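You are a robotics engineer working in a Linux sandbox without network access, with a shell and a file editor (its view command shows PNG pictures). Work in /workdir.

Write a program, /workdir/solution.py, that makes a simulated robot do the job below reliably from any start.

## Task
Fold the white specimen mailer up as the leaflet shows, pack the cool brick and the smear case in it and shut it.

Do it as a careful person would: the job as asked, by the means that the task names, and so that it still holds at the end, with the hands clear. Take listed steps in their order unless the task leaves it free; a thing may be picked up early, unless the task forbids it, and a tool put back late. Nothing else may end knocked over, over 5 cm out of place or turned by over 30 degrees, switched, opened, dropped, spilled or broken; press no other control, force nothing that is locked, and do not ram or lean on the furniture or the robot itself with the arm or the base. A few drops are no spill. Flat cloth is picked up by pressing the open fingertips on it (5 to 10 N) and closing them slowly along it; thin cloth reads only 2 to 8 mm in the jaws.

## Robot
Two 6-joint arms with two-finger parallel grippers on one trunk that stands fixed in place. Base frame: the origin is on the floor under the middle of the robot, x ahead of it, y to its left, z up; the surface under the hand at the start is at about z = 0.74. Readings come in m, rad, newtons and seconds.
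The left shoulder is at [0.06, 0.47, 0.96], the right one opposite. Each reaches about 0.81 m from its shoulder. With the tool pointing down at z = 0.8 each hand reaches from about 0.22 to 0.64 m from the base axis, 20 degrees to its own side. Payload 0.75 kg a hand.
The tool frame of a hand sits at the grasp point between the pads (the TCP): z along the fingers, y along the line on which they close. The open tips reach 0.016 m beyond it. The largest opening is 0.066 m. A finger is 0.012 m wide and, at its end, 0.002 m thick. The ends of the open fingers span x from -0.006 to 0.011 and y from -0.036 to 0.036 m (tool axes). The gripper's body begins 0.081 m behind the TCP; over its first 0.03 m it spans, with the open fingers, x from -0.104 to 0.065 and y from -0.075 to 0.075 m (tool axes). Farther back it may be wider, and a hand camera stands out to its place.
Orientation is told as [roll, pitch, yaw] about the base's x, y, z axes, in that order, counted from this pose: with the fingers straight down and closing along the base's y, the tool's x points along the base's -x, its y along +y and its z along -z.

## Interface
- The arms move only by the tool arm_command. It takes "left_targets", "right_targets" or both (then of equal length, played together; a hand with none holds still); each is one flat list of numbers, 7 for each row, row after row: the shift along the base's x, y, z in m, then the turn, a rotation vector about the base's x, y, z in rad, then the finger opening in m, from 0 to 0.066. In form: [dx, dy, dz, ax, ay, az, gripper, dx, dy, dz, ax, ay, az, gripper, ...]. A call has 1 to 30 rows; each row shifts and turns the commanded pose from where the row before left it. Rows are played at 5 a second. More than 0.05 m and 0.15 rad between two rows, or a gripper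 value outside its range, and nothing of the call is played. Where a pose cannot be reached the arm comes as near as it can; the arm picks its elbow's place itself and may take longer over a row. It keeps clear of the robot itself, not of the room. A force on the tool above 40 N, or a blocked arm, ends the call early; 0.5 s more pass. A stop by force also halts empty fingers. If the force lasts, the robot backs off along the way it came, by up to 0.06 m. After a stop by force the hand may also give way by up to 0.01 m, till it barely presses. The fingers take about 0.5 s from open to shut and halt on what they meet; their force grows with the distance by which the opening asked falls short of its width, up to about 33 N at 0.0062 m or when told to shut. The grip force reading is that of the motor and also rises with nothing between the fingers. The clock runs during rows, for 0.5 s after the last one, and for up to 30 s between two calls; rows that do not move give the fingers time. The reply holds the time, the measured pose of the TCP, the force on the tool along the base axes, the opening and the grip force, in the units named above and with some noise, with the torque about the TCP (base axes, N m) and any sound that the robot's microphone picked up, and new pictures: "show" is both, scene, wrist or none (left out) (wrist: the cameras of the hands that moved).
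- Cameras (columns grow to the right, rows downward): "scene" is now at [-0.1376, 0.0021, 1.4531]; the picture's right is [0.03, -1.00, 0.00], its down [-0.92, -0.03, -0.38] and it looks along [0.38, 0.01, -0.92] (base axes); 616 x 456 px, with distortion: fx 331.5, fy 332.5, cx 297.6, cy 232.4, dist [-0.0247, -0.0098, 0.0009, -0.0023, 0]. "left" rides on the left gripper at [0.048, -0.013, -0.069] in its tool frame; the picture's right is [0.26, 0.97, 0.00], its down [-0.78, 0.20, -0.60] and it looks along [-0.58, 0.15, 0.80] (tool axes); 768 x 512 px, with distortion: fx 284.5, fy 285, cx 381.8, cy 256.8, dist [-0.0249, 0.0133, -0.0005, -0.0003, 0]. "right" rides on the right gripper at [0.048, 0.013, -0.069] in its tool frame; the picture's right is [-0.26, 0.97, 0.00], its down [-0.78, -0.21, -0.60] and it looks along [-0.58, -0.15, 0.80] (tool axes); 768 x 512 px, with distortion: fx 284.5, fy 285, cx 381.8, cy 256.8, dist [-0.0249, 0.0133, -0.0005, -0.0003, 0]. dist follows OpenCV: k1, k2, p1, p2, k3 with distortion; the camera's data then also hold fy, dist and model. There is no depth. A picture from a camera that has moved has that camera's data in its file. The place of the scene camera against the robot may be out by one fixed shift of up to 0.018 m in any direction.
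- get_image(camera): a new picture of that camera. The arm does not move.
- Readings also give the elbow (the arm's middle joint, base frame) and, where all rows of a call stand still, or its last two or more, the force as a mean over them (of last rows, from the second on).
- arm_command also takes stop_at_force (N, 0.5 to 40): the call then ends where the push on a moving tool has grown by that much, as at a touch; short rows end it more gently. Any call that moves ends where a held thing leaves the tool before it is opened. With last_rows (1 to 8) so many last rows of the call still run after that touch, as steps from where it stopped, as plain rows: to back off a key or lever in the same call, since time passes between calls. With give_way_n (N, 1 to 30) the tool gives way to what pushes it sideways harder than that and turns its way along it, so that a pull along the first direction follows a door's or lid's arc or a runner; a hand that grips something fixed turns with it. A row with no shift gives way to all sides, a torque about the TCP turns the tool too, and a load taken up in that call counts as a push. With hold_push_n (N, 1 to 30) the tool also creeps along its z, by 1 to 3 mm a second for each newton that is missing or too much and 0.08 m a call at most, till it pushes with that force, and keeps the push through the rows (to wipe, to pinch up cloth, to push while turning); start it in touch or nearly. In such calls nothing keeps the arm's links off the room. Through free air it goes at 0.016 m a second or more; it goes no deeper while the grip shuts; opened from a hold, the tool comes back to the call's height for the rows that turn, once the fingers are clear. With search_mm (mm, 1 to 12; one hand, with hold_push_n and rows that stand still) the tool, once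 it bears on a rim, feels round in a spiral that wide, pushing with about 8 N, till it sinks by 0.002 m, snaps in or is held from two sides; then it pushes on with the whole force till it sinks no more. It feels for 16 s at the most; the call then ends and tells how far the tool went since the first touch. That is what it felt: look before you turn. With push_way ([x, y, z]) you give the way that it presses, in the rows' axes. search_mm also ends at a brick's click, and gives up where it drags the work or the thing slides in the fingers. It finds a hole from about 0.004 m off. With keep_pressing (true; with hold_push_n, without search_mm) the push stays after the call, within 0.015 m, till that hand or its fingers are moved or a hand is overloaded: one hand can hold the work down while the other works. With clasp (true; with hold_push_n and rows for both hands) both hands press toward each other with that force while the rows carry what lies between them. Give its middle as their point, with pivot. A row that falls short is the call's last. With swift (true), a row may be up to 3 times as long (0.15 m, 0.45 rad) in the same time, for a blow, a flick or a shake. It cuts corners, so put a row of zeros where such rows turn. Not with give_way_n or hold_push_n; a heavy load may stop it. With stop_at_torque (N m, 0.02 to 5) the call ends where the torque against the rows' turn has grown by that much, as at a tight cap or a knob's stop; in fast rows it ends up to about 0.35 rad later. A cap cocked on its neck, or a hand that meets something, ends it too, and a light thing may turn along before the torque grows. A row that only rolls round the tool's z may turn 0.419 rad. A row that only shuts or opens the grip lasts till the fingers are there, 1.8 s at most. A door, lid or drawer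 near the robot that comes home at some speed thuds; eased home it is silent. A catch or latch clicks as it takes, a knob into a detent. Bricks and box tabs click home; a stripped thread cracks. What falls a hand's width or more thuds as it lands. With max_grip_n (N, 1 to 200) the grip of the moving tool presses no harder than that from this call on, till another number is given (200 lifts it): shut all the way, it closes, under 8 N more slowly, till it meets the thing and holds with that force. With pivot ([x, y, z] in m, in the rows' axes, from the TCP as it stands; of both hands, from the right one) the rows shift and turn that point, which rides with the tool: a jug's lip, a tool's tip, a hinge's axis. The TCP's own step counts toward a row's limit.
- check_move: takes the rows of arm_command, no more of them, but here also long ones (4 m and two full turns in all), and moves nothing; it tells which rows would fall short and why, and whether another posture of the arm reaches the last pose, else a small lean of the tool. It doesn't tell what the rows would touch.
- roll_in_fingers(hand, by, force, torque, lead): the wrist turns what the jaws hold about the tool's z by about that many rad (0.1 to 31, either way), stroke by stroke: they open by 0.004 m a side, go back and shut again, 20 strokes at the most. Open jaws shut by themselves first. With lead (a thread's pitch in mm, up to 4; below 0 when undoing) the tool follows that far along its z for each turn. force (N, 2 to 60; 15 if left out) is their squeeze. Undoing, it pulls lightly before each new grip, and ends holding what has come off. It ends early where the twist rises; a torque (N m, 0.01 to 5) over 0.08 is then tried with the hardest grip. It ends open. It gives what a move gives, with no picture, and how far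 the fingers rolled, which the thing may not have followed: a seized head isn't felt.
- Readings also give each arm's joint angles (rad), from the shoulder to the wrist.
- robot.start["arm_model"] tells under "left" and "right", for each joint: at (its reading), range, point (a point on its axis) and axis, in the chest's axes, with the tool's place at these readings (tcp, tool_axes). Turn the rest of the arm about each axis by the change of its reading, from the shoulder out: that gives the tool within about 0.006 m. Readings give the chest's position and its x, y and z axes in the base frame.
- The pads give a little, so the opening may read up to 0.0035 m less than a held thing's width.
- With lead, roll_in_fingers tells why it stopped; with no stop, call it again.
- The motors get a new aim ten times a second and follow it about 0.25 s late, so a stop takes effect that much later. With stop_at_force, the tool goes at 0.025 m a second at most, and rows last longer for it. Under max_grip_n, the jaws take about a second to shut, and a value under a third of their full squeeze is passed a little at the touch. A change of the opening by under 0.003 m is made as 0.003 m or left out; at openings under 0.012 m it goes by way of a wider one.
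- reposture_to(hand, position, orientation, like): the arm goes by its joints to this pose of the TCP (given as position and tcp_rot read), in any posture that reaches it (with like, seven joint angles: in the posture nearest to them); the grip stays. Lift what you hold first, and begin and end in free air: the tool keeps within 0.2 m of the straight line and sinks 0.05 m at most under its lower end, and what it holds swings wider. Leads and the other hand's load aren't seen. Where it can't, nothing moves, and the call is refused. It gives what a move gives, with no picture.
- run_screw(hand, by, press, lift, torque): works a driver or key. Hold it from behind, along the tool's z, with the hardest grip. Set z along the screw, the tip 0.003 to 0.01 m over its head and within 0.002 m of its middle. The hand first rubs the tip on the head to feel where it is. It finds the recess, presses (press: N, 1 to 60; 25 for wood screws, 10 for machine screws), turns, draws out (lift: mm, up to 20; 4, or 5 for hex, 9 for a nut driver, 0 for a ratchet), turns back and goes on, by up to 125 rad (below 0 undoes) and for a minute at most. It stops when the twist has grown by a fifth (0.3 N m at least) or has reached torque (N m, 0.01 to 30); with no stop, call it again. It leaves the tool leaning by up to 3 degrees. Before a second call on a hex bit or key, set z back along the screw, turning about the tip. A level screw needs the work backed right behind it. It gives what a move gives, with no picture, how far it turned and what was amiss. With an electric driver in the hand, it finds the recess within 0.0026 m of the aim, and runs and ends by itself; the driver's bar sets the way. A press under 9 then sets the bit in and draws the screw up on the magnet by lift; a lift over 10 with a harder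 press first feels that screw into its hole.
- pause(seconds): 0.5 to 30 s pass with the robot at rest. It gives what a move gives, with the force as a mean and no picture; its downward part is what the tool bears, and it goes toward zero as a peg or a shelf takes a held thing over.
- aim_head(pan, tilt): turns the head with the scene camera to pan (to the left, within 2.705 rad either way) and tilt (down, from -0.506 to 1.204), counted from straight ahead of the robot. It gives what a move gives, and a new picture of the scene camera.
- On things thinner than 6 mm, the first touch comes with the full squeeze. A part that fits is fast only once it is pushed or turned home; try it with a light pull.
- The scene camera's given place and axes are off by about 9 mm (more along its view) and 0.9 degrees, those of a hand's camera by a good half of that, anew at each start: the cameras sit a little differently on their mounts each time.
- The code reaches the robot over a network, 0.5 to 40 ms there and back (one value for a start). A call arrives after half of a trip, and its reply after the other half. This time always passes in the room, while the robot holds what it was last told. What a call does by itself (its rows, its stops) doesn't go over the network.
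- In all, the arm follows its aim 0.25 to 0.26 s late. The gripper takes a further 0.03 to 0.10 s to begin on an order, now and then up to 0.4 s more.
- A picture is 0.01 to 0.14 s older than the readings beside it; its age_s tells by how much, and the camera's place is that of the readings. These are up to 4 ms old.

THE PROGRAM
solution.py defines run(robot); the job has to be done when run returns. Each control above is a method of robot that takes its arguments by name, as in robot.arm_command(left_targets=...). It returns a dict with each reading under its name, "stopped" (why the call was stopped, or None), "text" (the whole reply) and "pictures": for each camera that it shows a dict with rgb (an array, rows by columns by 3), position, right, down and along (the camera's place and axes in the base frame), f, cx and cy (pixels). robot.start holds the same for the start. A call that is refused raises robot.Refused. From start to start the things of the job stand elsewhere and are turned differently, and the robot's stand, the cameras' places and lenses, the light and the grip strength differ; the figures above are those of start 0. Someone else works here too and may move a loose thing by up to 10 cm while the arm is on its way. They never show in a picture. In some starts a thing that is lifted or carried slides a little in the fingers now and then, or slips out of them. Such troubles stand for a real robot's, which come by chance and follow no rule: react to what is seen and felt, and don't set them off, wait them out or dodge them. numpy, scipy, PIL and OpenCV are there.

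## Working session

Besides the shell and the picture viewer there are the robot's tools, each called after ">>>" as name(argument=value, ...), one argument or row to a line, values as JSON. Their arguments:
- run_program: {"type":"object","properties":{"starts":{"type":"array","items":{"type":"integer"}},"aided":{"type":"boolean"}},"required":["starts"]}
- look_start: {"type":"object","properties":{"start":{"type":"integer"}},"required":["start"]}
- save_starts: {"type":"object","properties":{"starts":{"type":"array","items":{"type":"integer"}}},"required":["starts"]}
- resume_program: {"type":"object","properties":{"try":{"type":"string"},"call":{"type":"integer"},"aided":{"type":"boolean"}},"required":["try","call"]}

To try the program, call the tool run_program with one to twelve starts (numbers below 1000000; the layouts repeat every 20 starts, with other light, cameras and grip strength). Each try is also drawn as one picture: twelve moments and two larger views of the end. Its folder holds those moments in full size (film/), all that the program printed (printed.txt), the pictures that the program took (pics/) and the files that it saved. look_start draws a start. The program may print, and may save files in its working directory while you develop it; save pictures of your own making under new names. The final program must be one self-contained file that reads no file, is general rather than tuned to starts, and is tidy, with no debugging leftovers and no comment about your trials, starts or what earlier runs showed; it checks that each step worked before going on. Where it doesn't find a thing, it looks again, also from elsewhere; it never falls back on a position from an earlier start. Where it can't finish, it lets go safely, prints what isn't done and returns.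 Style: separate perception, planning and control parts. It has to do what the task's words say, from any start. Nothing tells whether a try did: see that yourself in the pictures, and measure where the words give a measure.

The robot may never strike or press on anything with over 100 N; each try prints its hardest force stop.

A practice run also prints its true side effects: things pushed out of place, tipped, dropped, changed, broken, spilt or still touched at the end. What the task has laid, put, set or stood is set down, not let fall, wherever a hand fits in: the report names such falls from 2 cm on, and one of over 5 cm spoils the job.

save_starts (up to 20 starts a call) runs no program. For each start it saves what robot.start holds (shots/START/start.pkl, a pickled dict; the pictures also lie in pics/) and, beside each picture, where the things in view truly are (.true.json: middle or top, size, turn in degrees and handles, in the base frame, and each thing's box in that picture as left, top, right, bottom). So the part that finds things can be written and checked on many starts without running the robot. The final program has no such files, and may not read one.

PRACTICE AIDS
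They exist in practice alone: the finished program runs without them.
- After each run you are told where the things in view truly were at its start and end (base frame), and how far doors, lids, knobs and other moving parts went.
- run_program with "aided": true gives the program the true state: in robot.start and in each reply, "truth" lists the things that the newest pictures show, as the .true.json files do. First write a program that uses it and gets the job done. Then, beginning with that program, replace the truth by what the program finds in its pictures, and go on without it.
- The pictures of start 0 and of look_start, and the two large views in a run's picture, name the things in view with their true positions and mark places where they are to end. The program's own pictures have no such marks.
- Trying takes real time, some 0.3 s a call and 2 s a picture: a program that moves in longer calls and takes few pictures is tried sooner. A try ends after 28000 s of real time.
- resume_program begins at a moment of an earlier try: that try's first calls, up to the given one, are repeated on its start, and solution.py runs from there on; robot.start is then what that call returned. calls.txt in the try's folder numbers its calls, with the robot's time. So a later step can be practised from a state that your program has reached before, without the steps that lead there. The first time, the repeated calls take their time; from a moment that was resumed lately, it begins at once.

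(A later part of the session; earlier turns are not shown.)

>>> run_program(
  starts=[14,2,5,6,9,11],
  aided=true,
)

```text
start 14: the program ran to its end; ended at 1442 s after 567 calls; force stops 0; side effects: none; picture: runs/087_start14/film.png
truly, at the start (base frame, m): white specimen mailer middle [0.302, 0.115, 0.741], turned -104.0 degrees; cool brick middle [0.362, 0.418, 0.748], turned -9.0 degrees; white specimen mailer inside top [0.306, 0.114, 0.743], turned -104.0 degrees; smear case middle [0.296, -0.359, 0.748], turned -59.0 degrees; white specimen mailer right outer wall middle [0.272, -0.009, 0.741], turned to -0.0 degrees (shut 90.0, open 0.0); white specimen mailer right wall top middle [0.264, -0.04, 0.741], turned to 0.0 degrees (shut 90.0, open 0.0); white specimen mailer right inner wall middle [0.257, -0.071, 0.741], turned to 0.0 degrees (shut 90.0, open 0.0); white specimen mailer right back ear middle [0.356, -0.021, 0.741], turned to 0.0 degrees (shut 90.0, open 0.0); white specimen mailer right front ear middle [0.192, 0.018, 0.741], turned to -0.0 degrees (shut 90.0, open 0.0); white specimen mailer back wall middle [0.385, 0.095, 0.741], turned to -0.0 degrees (shut 90.0, open 0.0); white specimen mailer right lid wing middle [0.442, -0.03, 0.741], turned to 0.0 degrees (shut 90.0, open 0.0); white specimen mailer left inner wall middle [0.347, 0.301, 0.741], turned to 0.0 degrees (shut 90.0, open 0.0); white specimen mailer left wall top middle [0.339, 0.27, 0.741], turned to 0.0 degrees (shut 90.0, open 0.0); white specimen mailer front wall middle [0.219, 0.135, 0.741], turned to 0.0 degrees (shut 90.0, open 0.0); white specimen mailer left outer wall middle [0.332, 0.239, 0.741], turned to -0.0 degrees (shut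 90.0, open 0.0); white specimen mailer left back ear middle [0.412, 0.212, 0.741], turned to 0.0 degrees (shut 90.0, open 0.0)
truly, at the end (base frame, m): white specimen mailer middle [0.392, -0.004, 0.741], turned -90.0 degrees; white specimen mailer right wall top middle [0.393, -0.099, 0.799], turned to 91.8 degrees (shut 90.0, open 0.0); white specimen mailer left wall top middle [0.391, 0.091, 0.799], turned to 91.6 degrees (shut 90.0, open 0.0); white specimen mailer right outer wall middle [0.393, -0.102, 0.771], turned to 89.5 degrees (shut 90.0, open 0.0); white specimen mailer left front ear middle [0.359, 0.091, 0.77], turned to 89.5 degrees (shut 90.0, open 0.0); white specimen mailer left outer wall middle [0.391, 0.095, 0.771], turned to 89.5 degrees (shut 90.0, open 0.0); white specimen mailer right inner wall middle [0.393, -0.095, 0.771], turned to 87.5 degrees (shut 90.0, open 0.0); white specimen mailer right lid wing middle [0.393, -0.09, 0.776], turned to 93.1 degrees (shut 90.0, open 0.0); white specimen mailer left inner wall middle [0.391, 0.088, 0.771], turned to 87.7 degrees (shut 90.0, open 0.0); white specimen mailer left lid wing middle [0.392, 0.082, 0.776], turned to 92.1 degrees (shut 90.0, open 0.0)
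truly, parts that move: white specimen mailer right outer wall turns from 90 (shut) to 0 (open) degrees: -0 at the start, -0 to 90.5 on the way, 89.5 at the end; white specimen mailer right wall top turns from 90 (shut) to 0 (open) degrees: 0 at the start, 0 to 95 on the way, 91.8 at the end; white specimen mailer right inner wall turns from 90 (shut) to 0 (open) degrees: 0 at the start, -0.8 to 109 on the way, 87.5 at the end; white specimen mailer right back ear turns from 90 (shut) to 0 (open) degrees: 0 at the start, -68.5 to 152.6 on the way, 89.5 at the end; white specimen mailer right front ear turns from 90 (shut) to 0 (open) degrees: -0 at the start, -27.6 to 153.4 on the way, 89.5 at the end; white specimen mailer back wall turns from 90 (shut) to 0 (open) degrees: -0 at the start, -0 to 91.3 on the way, 91.3 at the end; white specimen mailer right lid wing turns from 90 (shut) to 0 (open) degrees: 0 at the start, -4.4 to 158.5 on the way, 93.1 at the end; white specimen mailer left inner wall turns from 90 (shut) to 0 (open) degrees: 0 at the start, 0 to 110.1 on the way, 87.7 at the end

@0 find mailer: 14 strains max 0.7
@51 find cool brick:
@52 find smear case:
@53 crease back wall: z -0.4 -0.6, #65 308 27 -15°; z 0.5, #71 307 27 -15° back=0 lid=-0; z -0.1, #82 306 29 -16° back=5 lid=-1; z -0.0, #93 304 30 -17° back=17 lid=-1; #110 305 30 -16° back=38 lid=2;
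@110 crease front wall: z -0.1 -0.8, #123 407 2 -1°; z 0.1, #145 406 3 -2° front=35 back=37 lid=2;
@145 fold back wall up: z -0.1, #172 401 2 -4° front=35 back=88 lid=-30 c0.80;
@172 fold front wall up: z -0.1 -0.7, #184 405 1 -0° c0.81; z -0.2, #203 408 0 0° front=87 back=88 lid=-31 LFE=-11 LBE=-34 RFE=-12 RBE=-34;
@203 fold left ears in: z -0.1, #225 408 0 0° front=78 back=81 lid=-31 LFE=88 LBE=90;
@225 fold right ears in: z -0.1, #247 408 -2 -0° front=78 back=81 lid=-31 RFE=90 RBE=90 c0.80;
@247 stand walls upright: z -0.1, #267 409 -2 -0° front=88 back=89 lid=-29;
@267 lift right flap: z 0.4, z 0.2, #285 407 -1 0° RO=-1 RI=10 c0.82;
@285 raise right wall: z 0.5, #303 409 -2 0° RO=50 RI=12 c0.80;
@303 latch right wall: z 0.2, <319 click, click> #326 410 0 0° front=88 back=88 lid=-31 RO=90 RI=99;
@326 latch right wall AGAIN: z -3.4, #339 411 -1 0° front=88 back=88 lid=-31 RO=90 RI=101;
@339 lift left flap: z -0.2, z 0.5, #357 408 -2 -1° LO=-0 LI=11;
@357 raise left wall: z -0.4, #375 403 -4 -3° LO=49 LI=13;
@375 latch left wall: z -0.5, <391 click, click> #398 402 -7 -4° front=89 back=89 lid=-33 LO=89 LI=93;
@398 latch left wall AGAIN: z -2.8, #411 402 -8 -4° front=89 back=90 lid=-33 LO=89 LI=95;
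@411 pack cool brick: #413 2mm 1°; #419 402 -8 -4°; z 0.5, #427 5mm 1°; #431 402 -8 -4° front=89 back=90 lid=-34 c0.85;
@431 pack smear case: #433 5mm 4°; #439 402 -7 -5° c0.84; z 1.5, #448 3mm 1°; #452 402 -8 -5° front=89 back=90 lid=-34 c0.83;
@452 fold tuck flap: #465 393 -1 -0°; #487 393 -2 0° lid=-34 tuck=66;
@487 fold right wing in: #514 393 -4 0° lid=-34 RW=92;
@514 fold left wing in: #541 395 -3 1° lid=-34 LW=91 c0.84;
@541 shut lid: z -0.8, #565 394 -3 1° front=88 back=92 lid=84(true 91) tuck=89;
DONE

start 2: the program ran to its end; ended at 1538 s after 631 calls; force stops 0; side effects: none; picture: runs/087_start2/film.png
truly, at the start (base frame, m): white specimen mailer middle [0.336, -0.038, 0.741], turned -115.0 degrees; cool brick middle [0.499, 0.292, 0.748], turned -20.0 degrees; white specimen mailer inside top [0.339, -0.04, 0.743], turned -115.0 degrees; smear case middle [0.372, -0.388, 0.748], turned -65.0 degrees; white specimen mailer right back ear middle [0.361, -0.183, 0.741], turned to 0.0 degrees (shut 90.0, open 0.0); white specimen mailer right lid wing middle [0.444, -0.209, 0.741], turned to 0.0 degrees (shut 90.0, open 0.0); white specimen mailer right wall top middle [0.268, -0.183, 0.741], turned to 0.0 degrees (shut 90.0, open 0.0); white specimen mailer right outer wall middle [0.282, -0.154, 0.741], turned to -0.0 degrees (shut 90.0, open 0.0); white specimen mailer right inner wall middle [0.255, -0.212, 0.741], turned to 0.0 degrees (shut 90.0, open 0.0); white specimen mailer back wall middle [0.413, -0.075, 0.741], turned to -0.0 degrees (shut 90.0, open 0.0); white specimen mailer lid middle [0.489, -0.11, 0.741], turned to -0.0 degrees (shut 90.0, open 0.0); white specimen mailer right front ear middle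 [0.209, -0.112, 0.741], turned to -0.0 degrees (shut 90.0, open 0.0); white specimen mailer left front ear middle [0.31, 0.106, 0.741], turned to -0.0 degrees (shut 90.0, open 0.0); white specimen mailer tuck flap middle [0.562, -0.144, 0.741], turned to -0.0 degrees (shut 90.0, open 0.0); white specimen mailer front wall middle [0.258, -0.002, 0.741], turned to 0.0 degrees (shut 90.0, open 0.0); white specimen mailer left outer wall middle [0.389, 0.077, 0.741], turned to -0.0 degrees (shut 90.0, open 0.0)
truly, at the end (base frame, m): white specimen mailer middle [0.401, -0.004, 0.741], turned -90.0 degrees; white specimen mailer right wall top middle [0.401, -0.099, 0.8], turned to 90.3 degrees (shut 90.0, open 0.0); white specimen mailer left wall top middle [0.401, 0.091, 0.799], turned to 91.9 degrees (shut 90.0, open 0.0); white specimen mailer right outer wall middle [0.401, -0.103, 0.771], turned to 89.5 degrees (shut 90.0, open 0.0); white specimen mailer right inner wall middle [0.401, -0.096, 0.771], turned to 89.0 degrees (shut 90.0, open 0.0); white specimen mailer left front ear middle [0.369, 0.091, 0.77], turned to 89.5 degrees (shut 90.0, open 0.0); white specimen mailer right lid wing middle [0.401, -0.091, 0.776], turned to 90.9 degrees (shut 90.0, open 0.0); white specimen mailer left outer wall middle [0.401, 0.094, 0.771], turned to 89.5 degrees (shut 90.0, open 0.0); white specimen mailer left inner wall middle [0.401, 0.087, 0.771], turned to 87.4 degrees (shut 90.0, open 0.0); white specimen mailer left lid wing middle [0.401, 0.082, 0.776], turned to 93.3 degrees (shut 90.0, open 0.0)
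truly, parts that move: white specimen mailer right back ear turns from 90 (shut) to 0 (open) degrees: 0 at the start, -50.7 to 152.8 on the way, 89.5 at the end; white specimen mailer right lid wing turns from 90 (shut) to 0 (open) degrees: 0 at the start, -4.9 to 156.6 on the way, 90.9 at the end; white specimen mailer right wall top turns from 90 (shut) to 0 (open) degrees: 0 at the start, 0 to 95 on the way, 90.3 at the end; white specimen mailer right outer wall turns from 90 (shut) to 0 (open) degrees: -0 at the start, -0 to 90.5 on the way, 89.5 at the end; white specimen mailer right inner wall turns from 90 (shut) to 0 (open) degrees: 0 at the start, -0.1 to 110.4 on the way, 89 at the end; white specimen mailer back wall turns from 90 (shut) to 0 (open) degrees: -0 at the start, -0 to 91.3 on the way, 91.3 at the end; white specimen mailer lid turns from 90 (shut) to 0 (open) degrees: -0 at the start, -54.8 to 91.1 on the way, 91.1 at the end; white specimen mailer right front ear turns from 90 (shut) to 0 (open) degrees: -0 at the start, -27.6 to 151.8 on the way, 89.5 at the end

@0 find mailer: 13 strains max 0.7
@51 find cool brick:
@52 find smear case:
@53 set cool brick aside: #55 2mm 0°; z -0.9, #66 2mm 0°;
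@66 crease back wall: z -0.9 -0.8, #79 311 17 -16°; z -0.9, #85 312 17 -16° back=0 lid=-0; z 0.3,Setback while trying to crease the back wall: the mailer is not to be seen
 #101 309 20 -17° back=0 lid=-1;
@101 crease back wall AGAIN: z -0.8, #107 309 20 -17° back=1 lid=-1; z 0.3,Setback while trying to crease the back wall: the mailer is not to be seen
 #123 306 24 -18° back=3 lid=0;
@123 crease back wall AGAIN: z -0.9, #129 306 24 -18° back=4 lid=-1; z 0.6, #140 305 26 -18° back=14 lid=-1; #157 305 26 -18° back=37 lid=2;
@157 crease front wall: z -1.0 -0.5, #171 402 2 -2°; z -1.1, #194 403 4 -4° front=34 back=36 lid=3;
@194 fold back wall up: z -1.1 -0.8, #207 405 1 -0°; z -1.0, #235 399 0 -2° front=34 back=85 lid=-28;
@235 fold front wall up: z -1.1, #255 402 0 -2° front=87 back=86 lid=-29 LFE=-12 LBE=-25 RFE=-13 RBE=-25;
@255 fold left ears in: z -0.4, #278 401 0 -2° front=82 back=79 lid=-29 LFE=89 LBE=90;
@278 fold right ears in: z -0.9, #300 401 0 -2° front=80 back=78 lid=-29 RFE=89 RBE=90;
@300 stand walls upright: z -1.2, #321 401 0 -2° front=88 back=87 lid=-28;
@321 lift right flap: z -0.7, z -0.0, #339 399 0 -1° RO=-2 RI=12 c0.82;
@339 raise right wall: z -0.8, #357 399 0 -1° RO=48 RI=15 c0.79;
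@357 latch right wall: z -1.0, <373 click, click> #380 403 3 -0° front=87 back=87 lid=-29 RO=90 RI=96;
@380 latch right wall AGAIN: z -3.0, #393 402 3 -0° front=88 back=88 lid=-29 RO=89 RI=100;
@393 lift left flap: z -0.5, z -0.3, #411 398 0 -2° LO=4 LI=1;
@411 raise left wall: z -0.4, #429 391 -2 -5° LO=50 LI=11;
@429 latch left wall: #441 404 0 0°; z -0.4, <457 click, click> #464 407 -6 -0° front=89 back=90 lid=-32 LO=89 LI=96;
@464 latch left wall AGAIN: z -3.7, #477 407 -7 -0° front=89 back=90 lid=-32 LO=89 LI=90;
@477 pack cool brick: #479 6mm 0°; #485 407 -7 -0°; z 0.1, #493 4mm 0°; #497 406 -6 -0° front=89 back=90 lid=-32;
@497 pack smear case: #499 3mm 0°; #505 406 -6 -0°; z 5.1, #514 2mm 0°; #518 406 -6 -0° front=89 back=90 lid=-32;
@518 fold tuck flap: #530 394 -4 -1°; #551 395 -4 -0° lid=-30 tuck=64;
@551 fold right wing in: #578 395 -7 -1° lid=-33 RW=89;
@578 fold left wing in: #605 394 -5 -0° lid=-31 LW=92;
@605 shut lid: z -1.2, #629 395 -5 -0° front=88 back=92 lid=91 tuck=86;
DONE

start 5: the program ran to its end; ended at 1436 s after 586 calls; force stops 0; side effects: none; picture: runs/087_start5/film.png
truly, at the start (base frame, m): white specimen mailer middle [0.326, -0.029, 0.741], turned -74.0 degrees; cool brick middle [0.347, 0.246, 0.748], turned -126.0 degrees; white specimen mailer inside top [0.33, -0.028, 0.743], turned -74.0 degrees; smear case middle [0.437, -0.31, 0.748], turned 123.0 degrees; white specimen mailer right wall top middle [0.37, -0.183, 0.741], turned to 0.0 degrees (shut 90.0, open 0.0); white specimen mailer right inner wall middle [0.379, -0.213, 0.741], turned to 0.0 degrees (shut 90.0, open 0.0); white specimen mailer right outer wall middle [0.361, -0.152, 0.741], turned to -0.0 degrees (shut 90.0, open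 0.0); white specimen mailer right front ear middle [0.278, -0.168, 0.741], turned to -0.0 degrees (shut 90.0, open 0.0); white specimen mailer right back ear middle [0.44, -0.121, 0.741], turned to 0.0 degrees (shut 90.0, open 0.0); white specimen mailer front wall middle [0.244, -0.053, 0.741], turned to 0.0 degrees (shut 90.0, open 0.0); white specimen mailer right lid wing middle [0.52, -0.086, 0.741], turned to 0.0 degrees (shut 90.0, open 0.0); white specimen mailer left outer wall middle [0.29, 0.093, 0.741], turned to -0.0 degrees (shut 90.0, open 0.0); white specimen mailer back wall middle [0.408, -0.005, 0.741], turned to -0.0 degrees (shut 90.0, open 0.0); white specimen mailer left wall top middle [0.281, 0.124, 0.741], turned to 0.0 degrees (shut 90.0, open 0.0); white specimen mailer left front ear middle [0.211, 0.062, 0.741], turned to -0.0 degrees (shut 90.0, open 0.0); white specimen mailer left inner wall middle [0.272, 0.155, 0.741], turned to 0.0 degrees (shut 90.0, open 0.0)
truly, at the end (base frame, m): white specimen mailer middle [0.394, -0.005, 0.741], turned -91.0 degrees; white specimen mailer right wall top middle [0.392, -0.1, 0.799], turned to 91.1 degrees (shut 90.0, open 0.0); white specimen mailer left wall top middle [0.396, 0.09, 0.799], turned to 91.7 degrees (shut 90.0, open 0.0); white specimen mailer right outer wall middle [0.392, -0.104, 0.771], turned to 89.5 degrees (shut 90.0, open 0.0); white specimen mailer left front ear middle [0.364, 0.091, 0.77], turned to 89.5 degrees (shut 90.0, open 0.0); white specimen mailer left outer wall middle [0.396, 0.093, 0.771], turned to 89.5 degrees (shut 90.0, open 0.0); white specimen mailer right inner wall middle [0.393, -0.096, 0.771], turned to 88.2 degrees (shut 90.0, open 0.0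); white specimen mailer right lid wing middle [0.393, -0.091, 0.776], turned to 92.7 degrees (shut 90.0, open 0.0); white specimen mailer left inner wall middle [0.396, 0.086, 0.771], turned to 87.5 degrees (shut 90.0, open 0.0); white specimen mailer left lid wing middle [0.396, 0.081, 0.776], turned to 92.0 degrees (shut 90.0, open 0.0)
truly, parts that move: white specimen mailer right wall top turns from 90 (shut) to 0 (open) degrees: 0 at the start, 0 to 95 on the way, 91.1 at the end; white specimen mailer right inner wall turns from 90 (shut) to 0 (open) degrees: 0 at the start, 0 to 110.6 on the way, 88.2 at the end; white specimen mailer right outer wall turns from 90 (shut) to 0 (open) degrees: -0 at the start, -0 to 90.5 on the way, 89.5 at the end; white specimen mailer right front ear turns from 90 (shut) to 0 (open) degrees: -0 at the start, -31.1 to 153.6 on the way, 89.5 at the end; white specimen mailer right back ear turns from 90 (shut) to 0 (open) degrees: 0 at the start, -67.4 to 154.6 on the way, 89.5 at the end; white specimen mailer front wall turns from 90 (shut) to 0 (open) degrees: 0 at the start, 0 to 149.4 on the way, 89.1 at the end; white specimen mailer right lid wing turns from 90 (shut) to 0 (open) degrees: 0 at the start, -5 to 157.9 on the way, 92.7 at the end; white specimen mailer left outer wall turns from 90 (shut) to 0 (open) degrees: -0 at the start, -2.7 to 90.5 on the way, 89.5 at the end

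@0 find mailer: 15 strains max 0.8
@51 find cool brick:
@52 find smear case:
@53 set cool brick aside: #55 3mm 2°; z -0.5, #66 2mm 2°;
@66 set smear case aside: #68 3mm 2°; z -1.3, #80 3mm 2°;
@80 crease back wall: z -0.0 -0.6, #93 308 15 -12°; z 0.1, #99 309 15 -12° back=-0 lid=0; z 0.3, #110 307 16 -13° back=7 lid=-2; #127 308 16 -12° back=37 lid=1;
@127 crease front wall: z -0.1 -0.4, #139 405 3 -1°; z -0.1, #161 405 6 -3° front=34 back=37 lid=3;
@161 fold back wall up: z -0.1, #190 397 5 -5° front=34 back=87 lid=-29 c0.83;
@190 fold front wall up: z -0.2 -0.3, #202 404 1 -0° c0.84; z -0.1, #223 407 1 0° front=88 back=87 lid=-31 LFE=-13 LBE=-33 RFE=-13 RBE=-32;
@223 fold left ears in: z 0.1, #245 407 1 0° front=77 back=80 lid=-31 LFE=89 LBE=91;
@245 fold right ears in: z 0.1, #267 407 1 0° front=81 back=81 lid=-31 RFE=90 RBE=91;
@267 stand walls upright: z -0.2, #287 408 0 0° front=89 back=89 lid=-29;
@287 lift right flap: z 0.1, z 0.1, #305 406 0 1° RO=-2 RI=13 c0.84;
@305 raise right wall: z 0.1, #323 405 1 2° RO=49 RI=15 c0.82;
@323 latch right wall: z 0.1, <339 click, click> #346 407 6 4° front=88 back=88 lid=-30 RO=90 RI=103;
@346 latch right wall AGAIN: z -2.1, #359 407 5 4° front=88 back=88 lid=-30 RO=90 RI=98;
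@359 lift left flap: z 0.1, z 0.3, #377 402 2 2° LO=-1 LI=6;
@377 raise left wall: z 0.1, #395 396 -1 -0° LO=50 LI=12;
@395 latch left wall: z 0.1, <406 lslip> <412 click, click> #419 400 -7 -2° front=89 back=90 lid=-33 LO=89 LI=100;
@419 latch left wall AGAIN: z -3.2, #432 400 -7 -2° front=89 back=90 lid=-33 LO=89 LI=100;
@432 pack cool brick: #434 2mm 0°; #440 400 -7 -2°; z -0.3, #448 2mm 0°; #452 400 -6 -2° front=89 back=90 lid=-34;
@452 pack smear case: #454 1mm 1°; #460 400 -6 -2°; z 0.4, #468 0mm 2°; #472 399 -6 -2° front=89 back=90 lid=-34;
@472 fold tuck flap: #484 393 -1 -0°; #506 395 -3 -0° lid=-31 tuck=65;
@506 fold right wing in: #533 394 -6 -1° lid=-33 RW=92;
@533 fold left wing in: #560 395 -3 -0° lid=-34 LW=91;
@560 shut lid: z -0.5, <572 lslip> #584 395 -3 -1° front=89 back=92 lid=91 tuck=86;
DONE

start 6: the program ran to its end; ended at 1515 s after 601 calls; force stops 1, the hardest at 40 N; side effects: none; picture: runs/087_start6/film.png
truly, at the start (base frame, m): white specimen mailer middle [0.35, 0.063, 0.741], turned -106.0 degrees; cool brick middle [0.366, 0.44, 0.748], turned -18.0 degrees; white specimen mailer inside top [0.354, 0.062, 0.743], turned -106.0 degrees; smear case middle [0.342, -0.222, 0.748], turned 19.0 degrees; white specimen mailer left inner wall middle [0.402, 0.248, 0.741], turned to 0.0 degrees (shut 90.0, open 0.0); white specimen mailer left wall top middle [0.394, 0.217, 0.741], turned to 0.0 degrees (shut 90.0, open 0.0); white specimen mailer right wall top middle [0.307, -0.091, 0.741], turned to 0.0 degrees (shut 90.0, open 0.0); white specimen mailer right outer wall middle [0.315, -0.06, 0.741], turned to -0.0 degrees (shut 90.0, open 0.0); white specimen mailer right inner wall middle [0.298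, -0.121, 0.741], turned to 0.0 degrees (shut 90.0, open 0.0); white specimen mailer right back ear middle [0.399, -0.075, 0.741], turned to 0.0 degrees (shut 90.0, open 0.0); white specimen mailer left outer wall middle [0.385, 0.186, 0.741], turned to -0.0 degrees (shut 90.0, open 0.0); white specimen mailer left front ear middle [0.302, 0.201, 0.741], turned to -0.0 degrees (shut 90.0, open 0.0); white specimen mailer right front ear middle [0.237, -0.029, 0.741], turned to -0.0 degrees (shut 90.0, open 0.0); white specimen mailer right lid wing middle [0.485, -0.087, 0.741], turned to 0.0 degrees (shut 90.0, open 0.0); white specimen mailer left back ear middle [0.464, 0.155, 0.741], turned to 0.0 degrees (shut 90.0, open 0.0); white specimen mailer back wall middle [0.433, 0.04, 0.741], turned to -0.0 degrees (shut 90.0, open 0.0)
truly, at the end (base frame, m): white specimen mailer middle [0.395, 0.002, 0.741], turned -90.0 degrees; white specimen mailer right wall top middle [0.395, -0.093, 0.8], turned to 90.4 degrees (shut 90.0, open 0.0); white specimen mailer left wall top middle [0.394, 0.097, 0.799], turned to 91.3 degrees (shut 90.0, open 0.0); white specimen mailer right outer wall middle [0.395, -0.097, 0.771], turned to 89.5 degrees (shut 90.0, open 0.0); white specimen mailer left front ear middle [0.362, 0.097, 0.77], turned to 89.5 degrees (shut 90.0, open 0.0); white specimen mailer right inner wall middle [0.395, -0.09, 0.771], turned to 88.9 degrees (shut 90.0, open 0.0); white specimen mailer left outer wall middle [0.394, 0.1, 0.771], turned to 89.5 degrees (shut 90.0, open 0.0); white specimen mailer right lid wing middle [0.395, -0.084, 0.776], turned to 93.1 degrees (shut 90.0, open 0.0); white specimen mailer left inner wall middle [0.394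, 0.093, 0.771], turned to 88.0 degrees (shut 90.0, open 0.0); white specimen mailer left lid wing middle [0.395, 0.088, 0.776], turned to 92.1 degrees (shut 90.0, open 0.0)
truly, parts that move: white specimen mailer left inner wall turns from 90 (shut) to 0 (open) degrees: 0 at the start, 0 to 108.6 on the way, 88 at the end; white specimen mailer left wall top turns from 90 (shut) to 0 (open) degrees: 0 at the start, -0.4 to 98.4 on the way, 91.3 at the end; white specimen mailer right wall top turns from 90 (shut) to 0 (open) degrees: 0 at the start, 0 to 94.3 on the way, 90.4 at the end; white specimen mailer right outer wall turns from 90 (shut) to 0 (open) degrees: -0 at the start, -0 to 90.5 on the way, 89.5 at the end; white specimen mailer right inner wall turns from 90 (shut) to 0 (open) degrees: 0 at the start, 0 to 111.3 on the way, 88.9 at the end; white specimen mailer right back ear turns from 90 (shut) to 0 (open) degrees: 0 at the start, -66.2 to 153.6 on the way, 89.5 at the end; white specimen mailer left outer wall turns from 90 (shut) to 0 (open) degrees: -0 at the start, -2.2 to 90.5 on the way, 89.5 at the end; white specimen mailer left front ear turns from 90 (shut) to 0 (open) degrees: -0 at the start, -27.8 to 151.8 on the way, 89.5 at the end

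@0 find mailer: 15 strains max 0.6
@51 find cool brick:
@52 find smear case:
@53 set smear case aside: #55 5mm 4°; z -1.2, #68 2mm 2°;
@68 crease back wall: z -0.7 -0.9, #80 308 23 -15°; z -0.1, #86 310 22 -15° back=0 lid=-0; z -0.2, #97 308 24 -16° back=0 lid=-0; z 0.0, #108 307 25 -16° back=5 lid=-1; z -0.2, #119 307 25 -16° back=17 lid=-0; #136 306 25 -16° back=37 lid=2 c0.82;
@136 crease front wall: z -0.6 -1.1, #150 406 4 -2°; z -0.1, #172 405 4 -3° front=34 back=36 lid=3;
@172 fold back wall up: z -0.5, #201 398 3 -5° front=34 back=87 lid=-29 c0.81;
@201 fold front wall up: z -0.5 -1.0, #213 403 2 -0° c0.79; z -0.3, #232 407 2 1° front=87 back=87 lid=-30 LFE=-13 LBE=-31 RFE=-13 RBE=-31;
@232 fold left ears in: z -0.9, #255 407 2 1° front=86 back=81 lid=-30 LFE=88 LBE=91;
@255 fold right ears in: z -0.3, #277 407 1 1° front=82 back=81 lid=-31 RFE=89 RBE=90;
@277 stand walls upright: z -0.2, #297 407 1 1° front=88 back=89 lid=-29;
@297 lift right flap: z -0.4, z -0.3, #315 405 1 1° RO=-1 RI=12 c0.84;
@315 raise right wall: z -0.2, #333 404 2 2° RO=48 RI=14 c0.81;
@333 latch right wall: z 0.0, <344 stopped in row 4 (left hand): the force on the tool passed its limit at 40 N (the readings are from after the stop)> <350 click, click> #357 405 3 1° front=87 back=88 lid=-32 RO=90 RI=101;
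@357 latch right wall AGAIN: z -3.6, #370 405 3 1° front=88 back=88 lid=-32 RO=90 RI=97;
@370 lift left flap: z -0.8, z -0.2, #388 398 0 -1° LO=-0 LI=12;
@388 raise left wall: z -0.8, #406 392 -2 -3° LO=49 LI=14;
@406 latch left wall: z -0.8, <417 lslip> <423 click, click> #430 391 -9 -4° front=89 back=90 lid=-33 LO=89 LI=94;
@430 latch left wall AGAIN: z -2.9, #443 391 -9 -4° front=89 back=90 lid=-33 LO=89 LI=94;
@443 pack cool brick: #445 3mm 1°; #451 391 -10 -4°; z 7.8, #460 2mm 1°; #464 390 -9 -4° front=89 back=90 lid=-33;
@464 pack smear case: #466 3mm 0°; #472 390 -9 -4°; z -0.6, #480 0mm 2°; #484 390 -9 -4° front=89 back=90 lid=-34;
@484 fold tuck flap: #496 393 -1 -1°; #518 395 -2 -0° lid=-30 tuck=62;
@518 fold right wing in: <535 rslip> #546 394 -5 -0° lid=-33 RW=93;
@546 fold left wing in: #573 396 -3 -0° lid=-33 LW=91;
@573 shut lid: z -1.3, #599 396 -2 -0° front=88 back=92 lid=91 tuck=86;
DONE

start 9: the program ran to its end; ended at 1414 s after 569 calls; force stops 0; side effects: none; picture: runs/087_start9/film.png
truly, at the start (base frame, m): white specimen mailer middle [0.309, 0.097, 0.741], turned -86.0 degrees; cool brick middle [0.395, 0.396, 0.748], turned 88.0 degrees; white specimen mailer inside top [0.313, 0.097, 0.743], turned -86.0 degrees; smear case middle [0.449, -0.25, 0.748], turned -138.0 degrees; white specimen mailer right wall top middle [0.32, -0.062, 0.741], turned to 0.0 degrees (shut 90.0, open 0.0); white specimen mailer right inner wall middle [0.323, -0.094, 0.741], turned to 0.0 degrees (shut 90.0, open 0.0); white specimen mailer right outer wall middle [0.318, -0.03, 0.741], turned to -0.0 degrees (shut 90.0, open 0.0); white specimen mailer right back ear middle [0.402, -0.017, 0.741], turned to 0.0 degrees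 (shut 90.0, open 0.0); white specimen mailer right front ear middle [0.234, -0.028, 0.741], turned to -0.0 degrees (shut 90.0, open 0.0); white specimen mailer right lid wing middle [0.487, 0.001, 0.741], turned to 0.0 degrees (shut 90.0, open 0.0); white specimen mailer left inner wall middle [0.296, 0.288, 0.741], turned to 0.0 degrees (shut 90.0, open 0.0); white specimen mailer left back ear middle [0.385, 0.222, 0.741], turned to 0.0 degrees (shut 90.0, open 0.0); white specimen mailer back wall middle [0.395, 0.103, 0.741], turned to -0.0 degrees (shut 90.0, open 0.0); white specimen mailer left wall top middle [0.298, 0.257, 0.741], turned to 0.0 degrees (shut 90.0, open 0.0); white specimen mailer left lid wing middle [0.472, 0.217, 0.741], turned to 0.0 degrees (shut 90.0, open 0.0); white specimen mailer front wall middle [0.224, 0.091, 0.741], turned to 0.0 degrees (shut 90.0, open 0.0)
truly, at the end (base frame, m): white specimen mailer middle [0.403, -0.005, 0.741], turned -92.0 degrees; white specimen mailer right wall top middle [0.399, -0.1, 0.799], turned to 92.2 degrees (shut 90.0, open 0.0); white specimen mailer left wall top middle [0.406, 0.091, 0.799], turned to 91.2 degrees (shut 90.0, open 0.0); white specimen mailer right outer wall middle [0.399, -0.103, 0.771], turned to 89.5 degrees (shut 90.0, open 0.0); white specimen mailer left front ear middle [0.374, 0.092, 0.77], turned to 89.5 degrees (shut 90.0, open 0.0); white specimen mailer right inner wall middle [0.4, -0.096, 0.771], turned to 87.1 degrees (shut 90.0, open 0.0); white specimen mailer left outer wall middle [0.406, 0.094, 0.771], turned to 89.5 degrees (shut 90.0, open 0.0); white specimen mailer right lid wing middle [0.4, -0.091, 0.776], turned to 91.9 degrees (shut 90.0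, open 0.0); white specimen mailer left inner wall middle [0.406, 0.087, 0.771], turned to 88.1 degrees (shut 90.0, open 0.0); white specimen mailer left lid wing middle [0.406, 0.081, 0.776], turned to 94.2 degrees (shut 90.0, open 0.0)
truly, parts that move: white specimen mailer right wall top turns from 90 (shut) to 0 (open) degrees: 0 at the start, 0 to 95 on the way, 92.2 at the end; white specimen mailer right inner wall turns from 90 (shut) to 0 (open) degrees: 0 at the start, 0 to 110.6 on the way, 87.1 at the end; white specimen mailer right outer wall turns from 90 (shut) to 0 (open) degrees: -0 at the start, -0 to 90.5 on the way, 89.5 at the end; white specimen mailer right back ear turns from 90 (shut) to 0 (open) degrees: 0 at the start, -55.9 to 152.9 on the way, 89.5 at the end; white specimen mailer right front ear turns from 90 (shut) to 0 (open) degrees: -0 at the start, -25.6 to 151.3 on the way, 89.5 at the end; white specimen mailer right lid wing turns from 90 (shut) to 0 (open) degrees: 0 at the start, -4.5 to 156.5 on the way, 91.9 at the end; white specimen mailer left inner wall turns from 90 (shut) to 0 (open) degrees: 0 at the start, 0 to 108.6 on the way, 88.1 at the end; white specimen mailer left back ear turns from 90 (shut) to 0 (open) degrees: 0 at the start, -55.9 to 153.1 on the way, 89.5 at the end

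@0 find mailer: 14 strains max 0.7
@51 find cool brick:
@52 find smear case:
@53 set smear case aside: #55 5mm 4°; z -1.5, #67 2mm 0°;
@67 crease back wall: z -0.8 -0.1, #80 309 23 -15°; z 0.0, #86 309 23 -15° back=0 lid=-0; z 0.5, #97 308 25 -15° back=5 lid=-1; z 0.3, #108 306 26 -16° back=19 lid=-0; #125 307 26 -15° back=37 lid=1;
@125 crease front wall: z -0.3 -0.3, #137 403 2 -1°; z -0.1, #159 401 3 -3° front=34 back=36 lid=2;
@159 fold back wall up: z -0.4, #186 394 3 -4° front=34 back=82 lid=-24;
@186 fold front wall up: z -0.8 -0.4, #198 406 1 -1°; z -0.8, #217 410 0 -0° front=87 back=85 lid=-30 LFE=-11 LBE=-28 RFE=-11 RBE=-27;
@217 fold left ears in: z -0.1, #239 410 1 -0° front=80 back=81 lid=-31 LFE=88 LBE=90;
@239 fold right ears in: z -0.4, #261 410 1 -0° front=80 back=79 lid=-30 RFE=89 RBE=90;
@261 stand walls upright: z -0.5, #281 410 1 -0° front=88 back=87 lid=-27;
@281 lift right flap: z -0.2, z 0.3, #299 407 4 0° RO=-2 RI=12 c0.83;
@299 raise right wall: z -0.3, #317 405 4 1° RO=49 RI=13 c0.82;
@317 latch right wall: z -0.2, <333 click, click> #340 406 11 2° front=87 back=88 lid=-29 RO=90 RI=97;
@340 latch right wall AGAIN: z -2.6, #353 406 11 2° front=88 back=88 lid=-29 RO=90 RI=97;
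@353 lift left flap: z 0.3, z 0.0, #371 398 7 -1° LO=-1 LI=5;
@371 raise left wall: z 0.1, #389 395 6 -2° LO=50 LI=12;
@389 latch left wall: z 0.1, <405 click, click> #412 393 1 -2° front=89 back=90 lid=-33 LO=89 LI=93;
@412 latch left wall AGAIN: z -3.2, #425 393 1 -2° front=89 back=90 lid=-33 LO=89 LI=94;
@425 pack cool brick: #427 3mm 1°; #433 393 0 -2°; z 4.3, #442 3mm 1°; #446 392 1 -2° front=89 back=90 lid=-35;
@446 pack smear case: #448 0mm 0°; #454 392 1 -2°; z 2.7, #463 2mm 1°; #467 392 1 -2° front=89 back=90 lid=-35;
@467 fold tuck flap: #488 394 -3 -2° lid=-32 tuck=64;
@488 fold right wing in: #515 396 -7 -2° lid=-33 RW=91;
@515 fold left wing in: <532 lslip> #543 397 -4 -2° lid=-32 LW=93;
@543 shut lid: z -0.7, <555 lslip> #567 398 -4 -2° front=89 back=92 lid=91 tuck=86;
DONE

start 11: the program ran to its end; ended at 1590 s after 648 calls; force stops 0; side effects: none; picture: runs/087_start11/film.png
truly, at the start (base frame, m): white specimen mailer middle [0.356, -0.022, 0.741], turned -120.0 degrees; cool brick middle [0.508, 0.377, 0.748], turned -9.0 degrees; white specimen mailer inside top [0.36, -0.024, 0.743], turned -120.0 degrees; smear case middle [0.465, -0.331, 0.748], turned -63.0 degrees; white specimen mailer right back ear middle [0.369, -0.168, 0.741], turned to 0.0 degrees (shut 90.0, open 0.0); white specimen mailer right lid wing middle [0.449, -0.201, 0.741], turned to 0.0 degrees (shut 90.0, open 0.0); white specimen mailer right outer wall middle [0.292, -0.132, 0.741], turned to -0.0 degrees (shut 90.0, open 0.0); white specimen mailer right wall top middle [0.276, -0.16, 0.741], turned to 0.0 degrees (shut 90.0, open 0.0); white specimen mailer back wall middle [0.43, -0.065, 0.741], turned to -0.0 degrees (shut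 90.0, open 0.0); white specimen mailer right inner wall middle [0.26, -0.188, 0.741], turned to 0.0 degrees (shut 90.0, open 0.0); white specimen mailer lid middle [0.503, -0.107, 0.741], turned to -0.0 degrees (shut 90.0, open 0.0); white specimen mailer right front ear middle [0.223, -0.084, 0.741], turned to -0.0 degrees (shut 90.0, open 0.0); white specimen mailer left front ear middle [0.344, 0.124, 0.741], turned to -0.0 degrees (shut 90.0, open 0.0); white specimen mailer tuck flap middle [0.572, -0.148, 0.741], turned to -0.0 degrees (shut 90.0, open 0.0); white specimen mailer front wall middle [0.282, 0.021, 0.741], turned to 0.0 degrees (shut 90.0, open 0.0); white specimen mailer left outer wall middle [0.42, 0.088, 0.741], turned to -0.0 degrees (shut 90.0, open 0.0)
truly, at the end (base frame, m): white specimen mailer middle [0.386, 0.003, 0.741], turned -89.0 degrees; white specimen mailer left wall top middle [0.385, 0.099, 0.799], turned to 92.8 degrees (shut 90.0, open 0.0); white specimen mailer right wall top middle [0.387, -0.092, 0.799], turned to 91.3 degrees (shut 90.0, open 0.0); white specimen mailer left front ear middle [0.353, 0.098, 0.77], turned to 89.5 degrees (shut 90.0, open 0.0); white specimen mailer left outer wall middle [0.385, 0.102, 0.771], turned to 89.5 degrees (shut 90.0, open 0.0); white specimen mailer left inner wall middle [0.385, 0.095, 0.771], turned to 86.5 degrees (shut 90.0, open 0.0); white specimen mailer left lid wing middle [0.385, 0.089, 0.776], turned to 92.6 degrees (shut 90.0, open 0.0); white specimen mailer right outer wall middle [0.387, -0.095, 0.771], turned to 89.5 degrees (shut 90.0, open 0.0); white specimen mailer right inner wall middle [0.387, -0.088, 0.771], turned to 88.0 degrees (shut 90.0, open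 0.0); white specimen mailer right lid wing middle [0.387, -0.083, 0.776], turned to 92.4 degrees (shut 90.0, open 0.0)
truly, parts that move: white specimen mailer right back ear turns from 90 (shut) to 0 (open) degrees: 0 at the start, -47.5 to 149.3 on the way, 89.5 at the end; white specimen mailer right lid wing turns from 90 (shut) to 0 (open) degrees: 0 at the start, -5.2 to 157.2 on the way, 92.4 at the end; white specimen mailer right outer wall turns from 90 (shut) to 0 (open) degrees: -0 at the start, -0 to 90.9 on the way, 89.5 at the end; white specimen mailer right wall top turns from 90 (shut) to 0 (open) degrees: 0 at the start, -0.3 to 95 on the way, 91.3 at the end; white specimen mailer back wall turns from 90 (shut) to 0 (open) degrees: -0 at the start, -0 to 91.3 on the way, 91.3 at the end; white specimen mailer right inner wall turns from 90 (shut) to 0 (open) degrees: 0 at the start, -0.1 to 119.2 on the way, 88 at the end; white specimen mailer lid turns from 90 (shut) to 0 (open) degrees: -0 at the start, -55.6 to 91.1 on the way, 91.1 at the end; white specimen mailer right front ear turns from 90 (shut) to 0 (open) degrees: -0 at the start, -27.6 to 153.4 on the way, 89.6 at the end

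@0 find mailer: 15 strains max 0.6
@52 find cool brick:
@54 find smear case:
@55 set smear case aside: #57 5mm 1°; z -2.0, #69 3mm 0°;
@69 crease back wall: z -0.5 -0.2, #81 314 18 -16° c0.84; z -1.3 -0.0, #94 307 19 -15° c0.84; z -0.4, #100 308 19 -15° back=0 lid=-0; z 1.1,Setback while trying to crease the back wall: the mailer is not to be seen
 #117 306 21 -16° back=-0 lid=0 c0.84;
@117 crease back wall AGAIN: z -0.5, #123 306 21 -16° back=0 lid=-0; z 1.1, #135 305 22 -17° back=5 lid=-0 c0.84; z 1.1, #147 303 23 -17° back=14 lid=-1 c0.81; #164 303 23 -17° back=37 lid=2 c0.80;
@164 crease front wall: z -0.9 -0.2, #177 403 4 -2°; z -0.0, #199 401 6 -3° front=35 back=36 lid=3;
@199 fold back wall up: z -0.7, #226 392 6 -6° front=35 back=84 lid=-28;
@226 fold front wall up: z -0.8 -0.1, #238 406 1 -1°; z -0.8, #257 409 1 -1° front=87 back=84 lid=-29 LFE=-12 LBE=-22 RFE=-12 RBE=-22;
@257 fold left ears in: z 0.2, #280 409 1 -1° front=85 back=77 lid=-30 LFE=86 LBE=89;
@280 fold right ears in: z -0.5, #302 409 1 -1° front=80 back=75 lid=-29 RFE=90 RBE=88;
@302 stand walls upright: z -0.7, #322 409 1 -1° front=88 back=86 lid=-29;
@322 lift right flap: z -0.5, z 1.0, #340 409 2 0° RO=-1 RI=1;
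@340 lift right flap AGAIN: z -0.7, z 1.0, #358 407 3 1° RO=-2 RI=13 c0.84;
@358 raise right wall: z -0.6, #376 405 4 2° RO=47 RI=16 c0.78;
@376 latch right wall: z -0.4, <386 rslip> <403 click, click> #410 414 5 1° front=87 back=88 lid=-31 RO=90 RI=103;
@410 latch right wall AGAIN: z -1.9, #423 414 5 1° front=88 back=89 lid=-31 RO=90 RI=103;
@423 lift left flap: z 0.3, z -0.3, #441 408 3 -1° LO=-0 LI=10;
@441 raise left wall: z 0.4, #459 402 1 -3° LO=49 LI=12;
@459 latch left wall: z 0.3, <471 click, click> #482 399 -3 -4° front=89 back=90 lid=-32 LO=89 LI=91;
@482 latch left wall AGAIN: z -3.5, #495 400 -3 -4° front=89 back=90 lid=-32 LO=89 LI=91;
@495 pack cool brick: #497 3mm 0°; #503 400 -4 -4°; z 0.9, #511 3mm 2°; #515 399 -2 -4° front=89 back=90 lid=-33;
@515 pack smear case: #517 1mm 0°; #523 399 -2 -4°; z -0.7, #531 2mm 1°; #535 399 -2 -4° front=89 back=90 lid=-33;
@535 fold tuck flap: #547 393 -1 -1°; #569 393 -1 -1° lid=-31 tuck=63;
@569 fold right wing in: #596 392 -2 -0° lid=-34 RW=91;
@596 fold left wing in: #623 392 2 -0° lid=-33 LW=91;
@623 shut lid: z -0.3, #646 393 2 0° front=89 back=92 lid=91 tuck=86;
DONE
```

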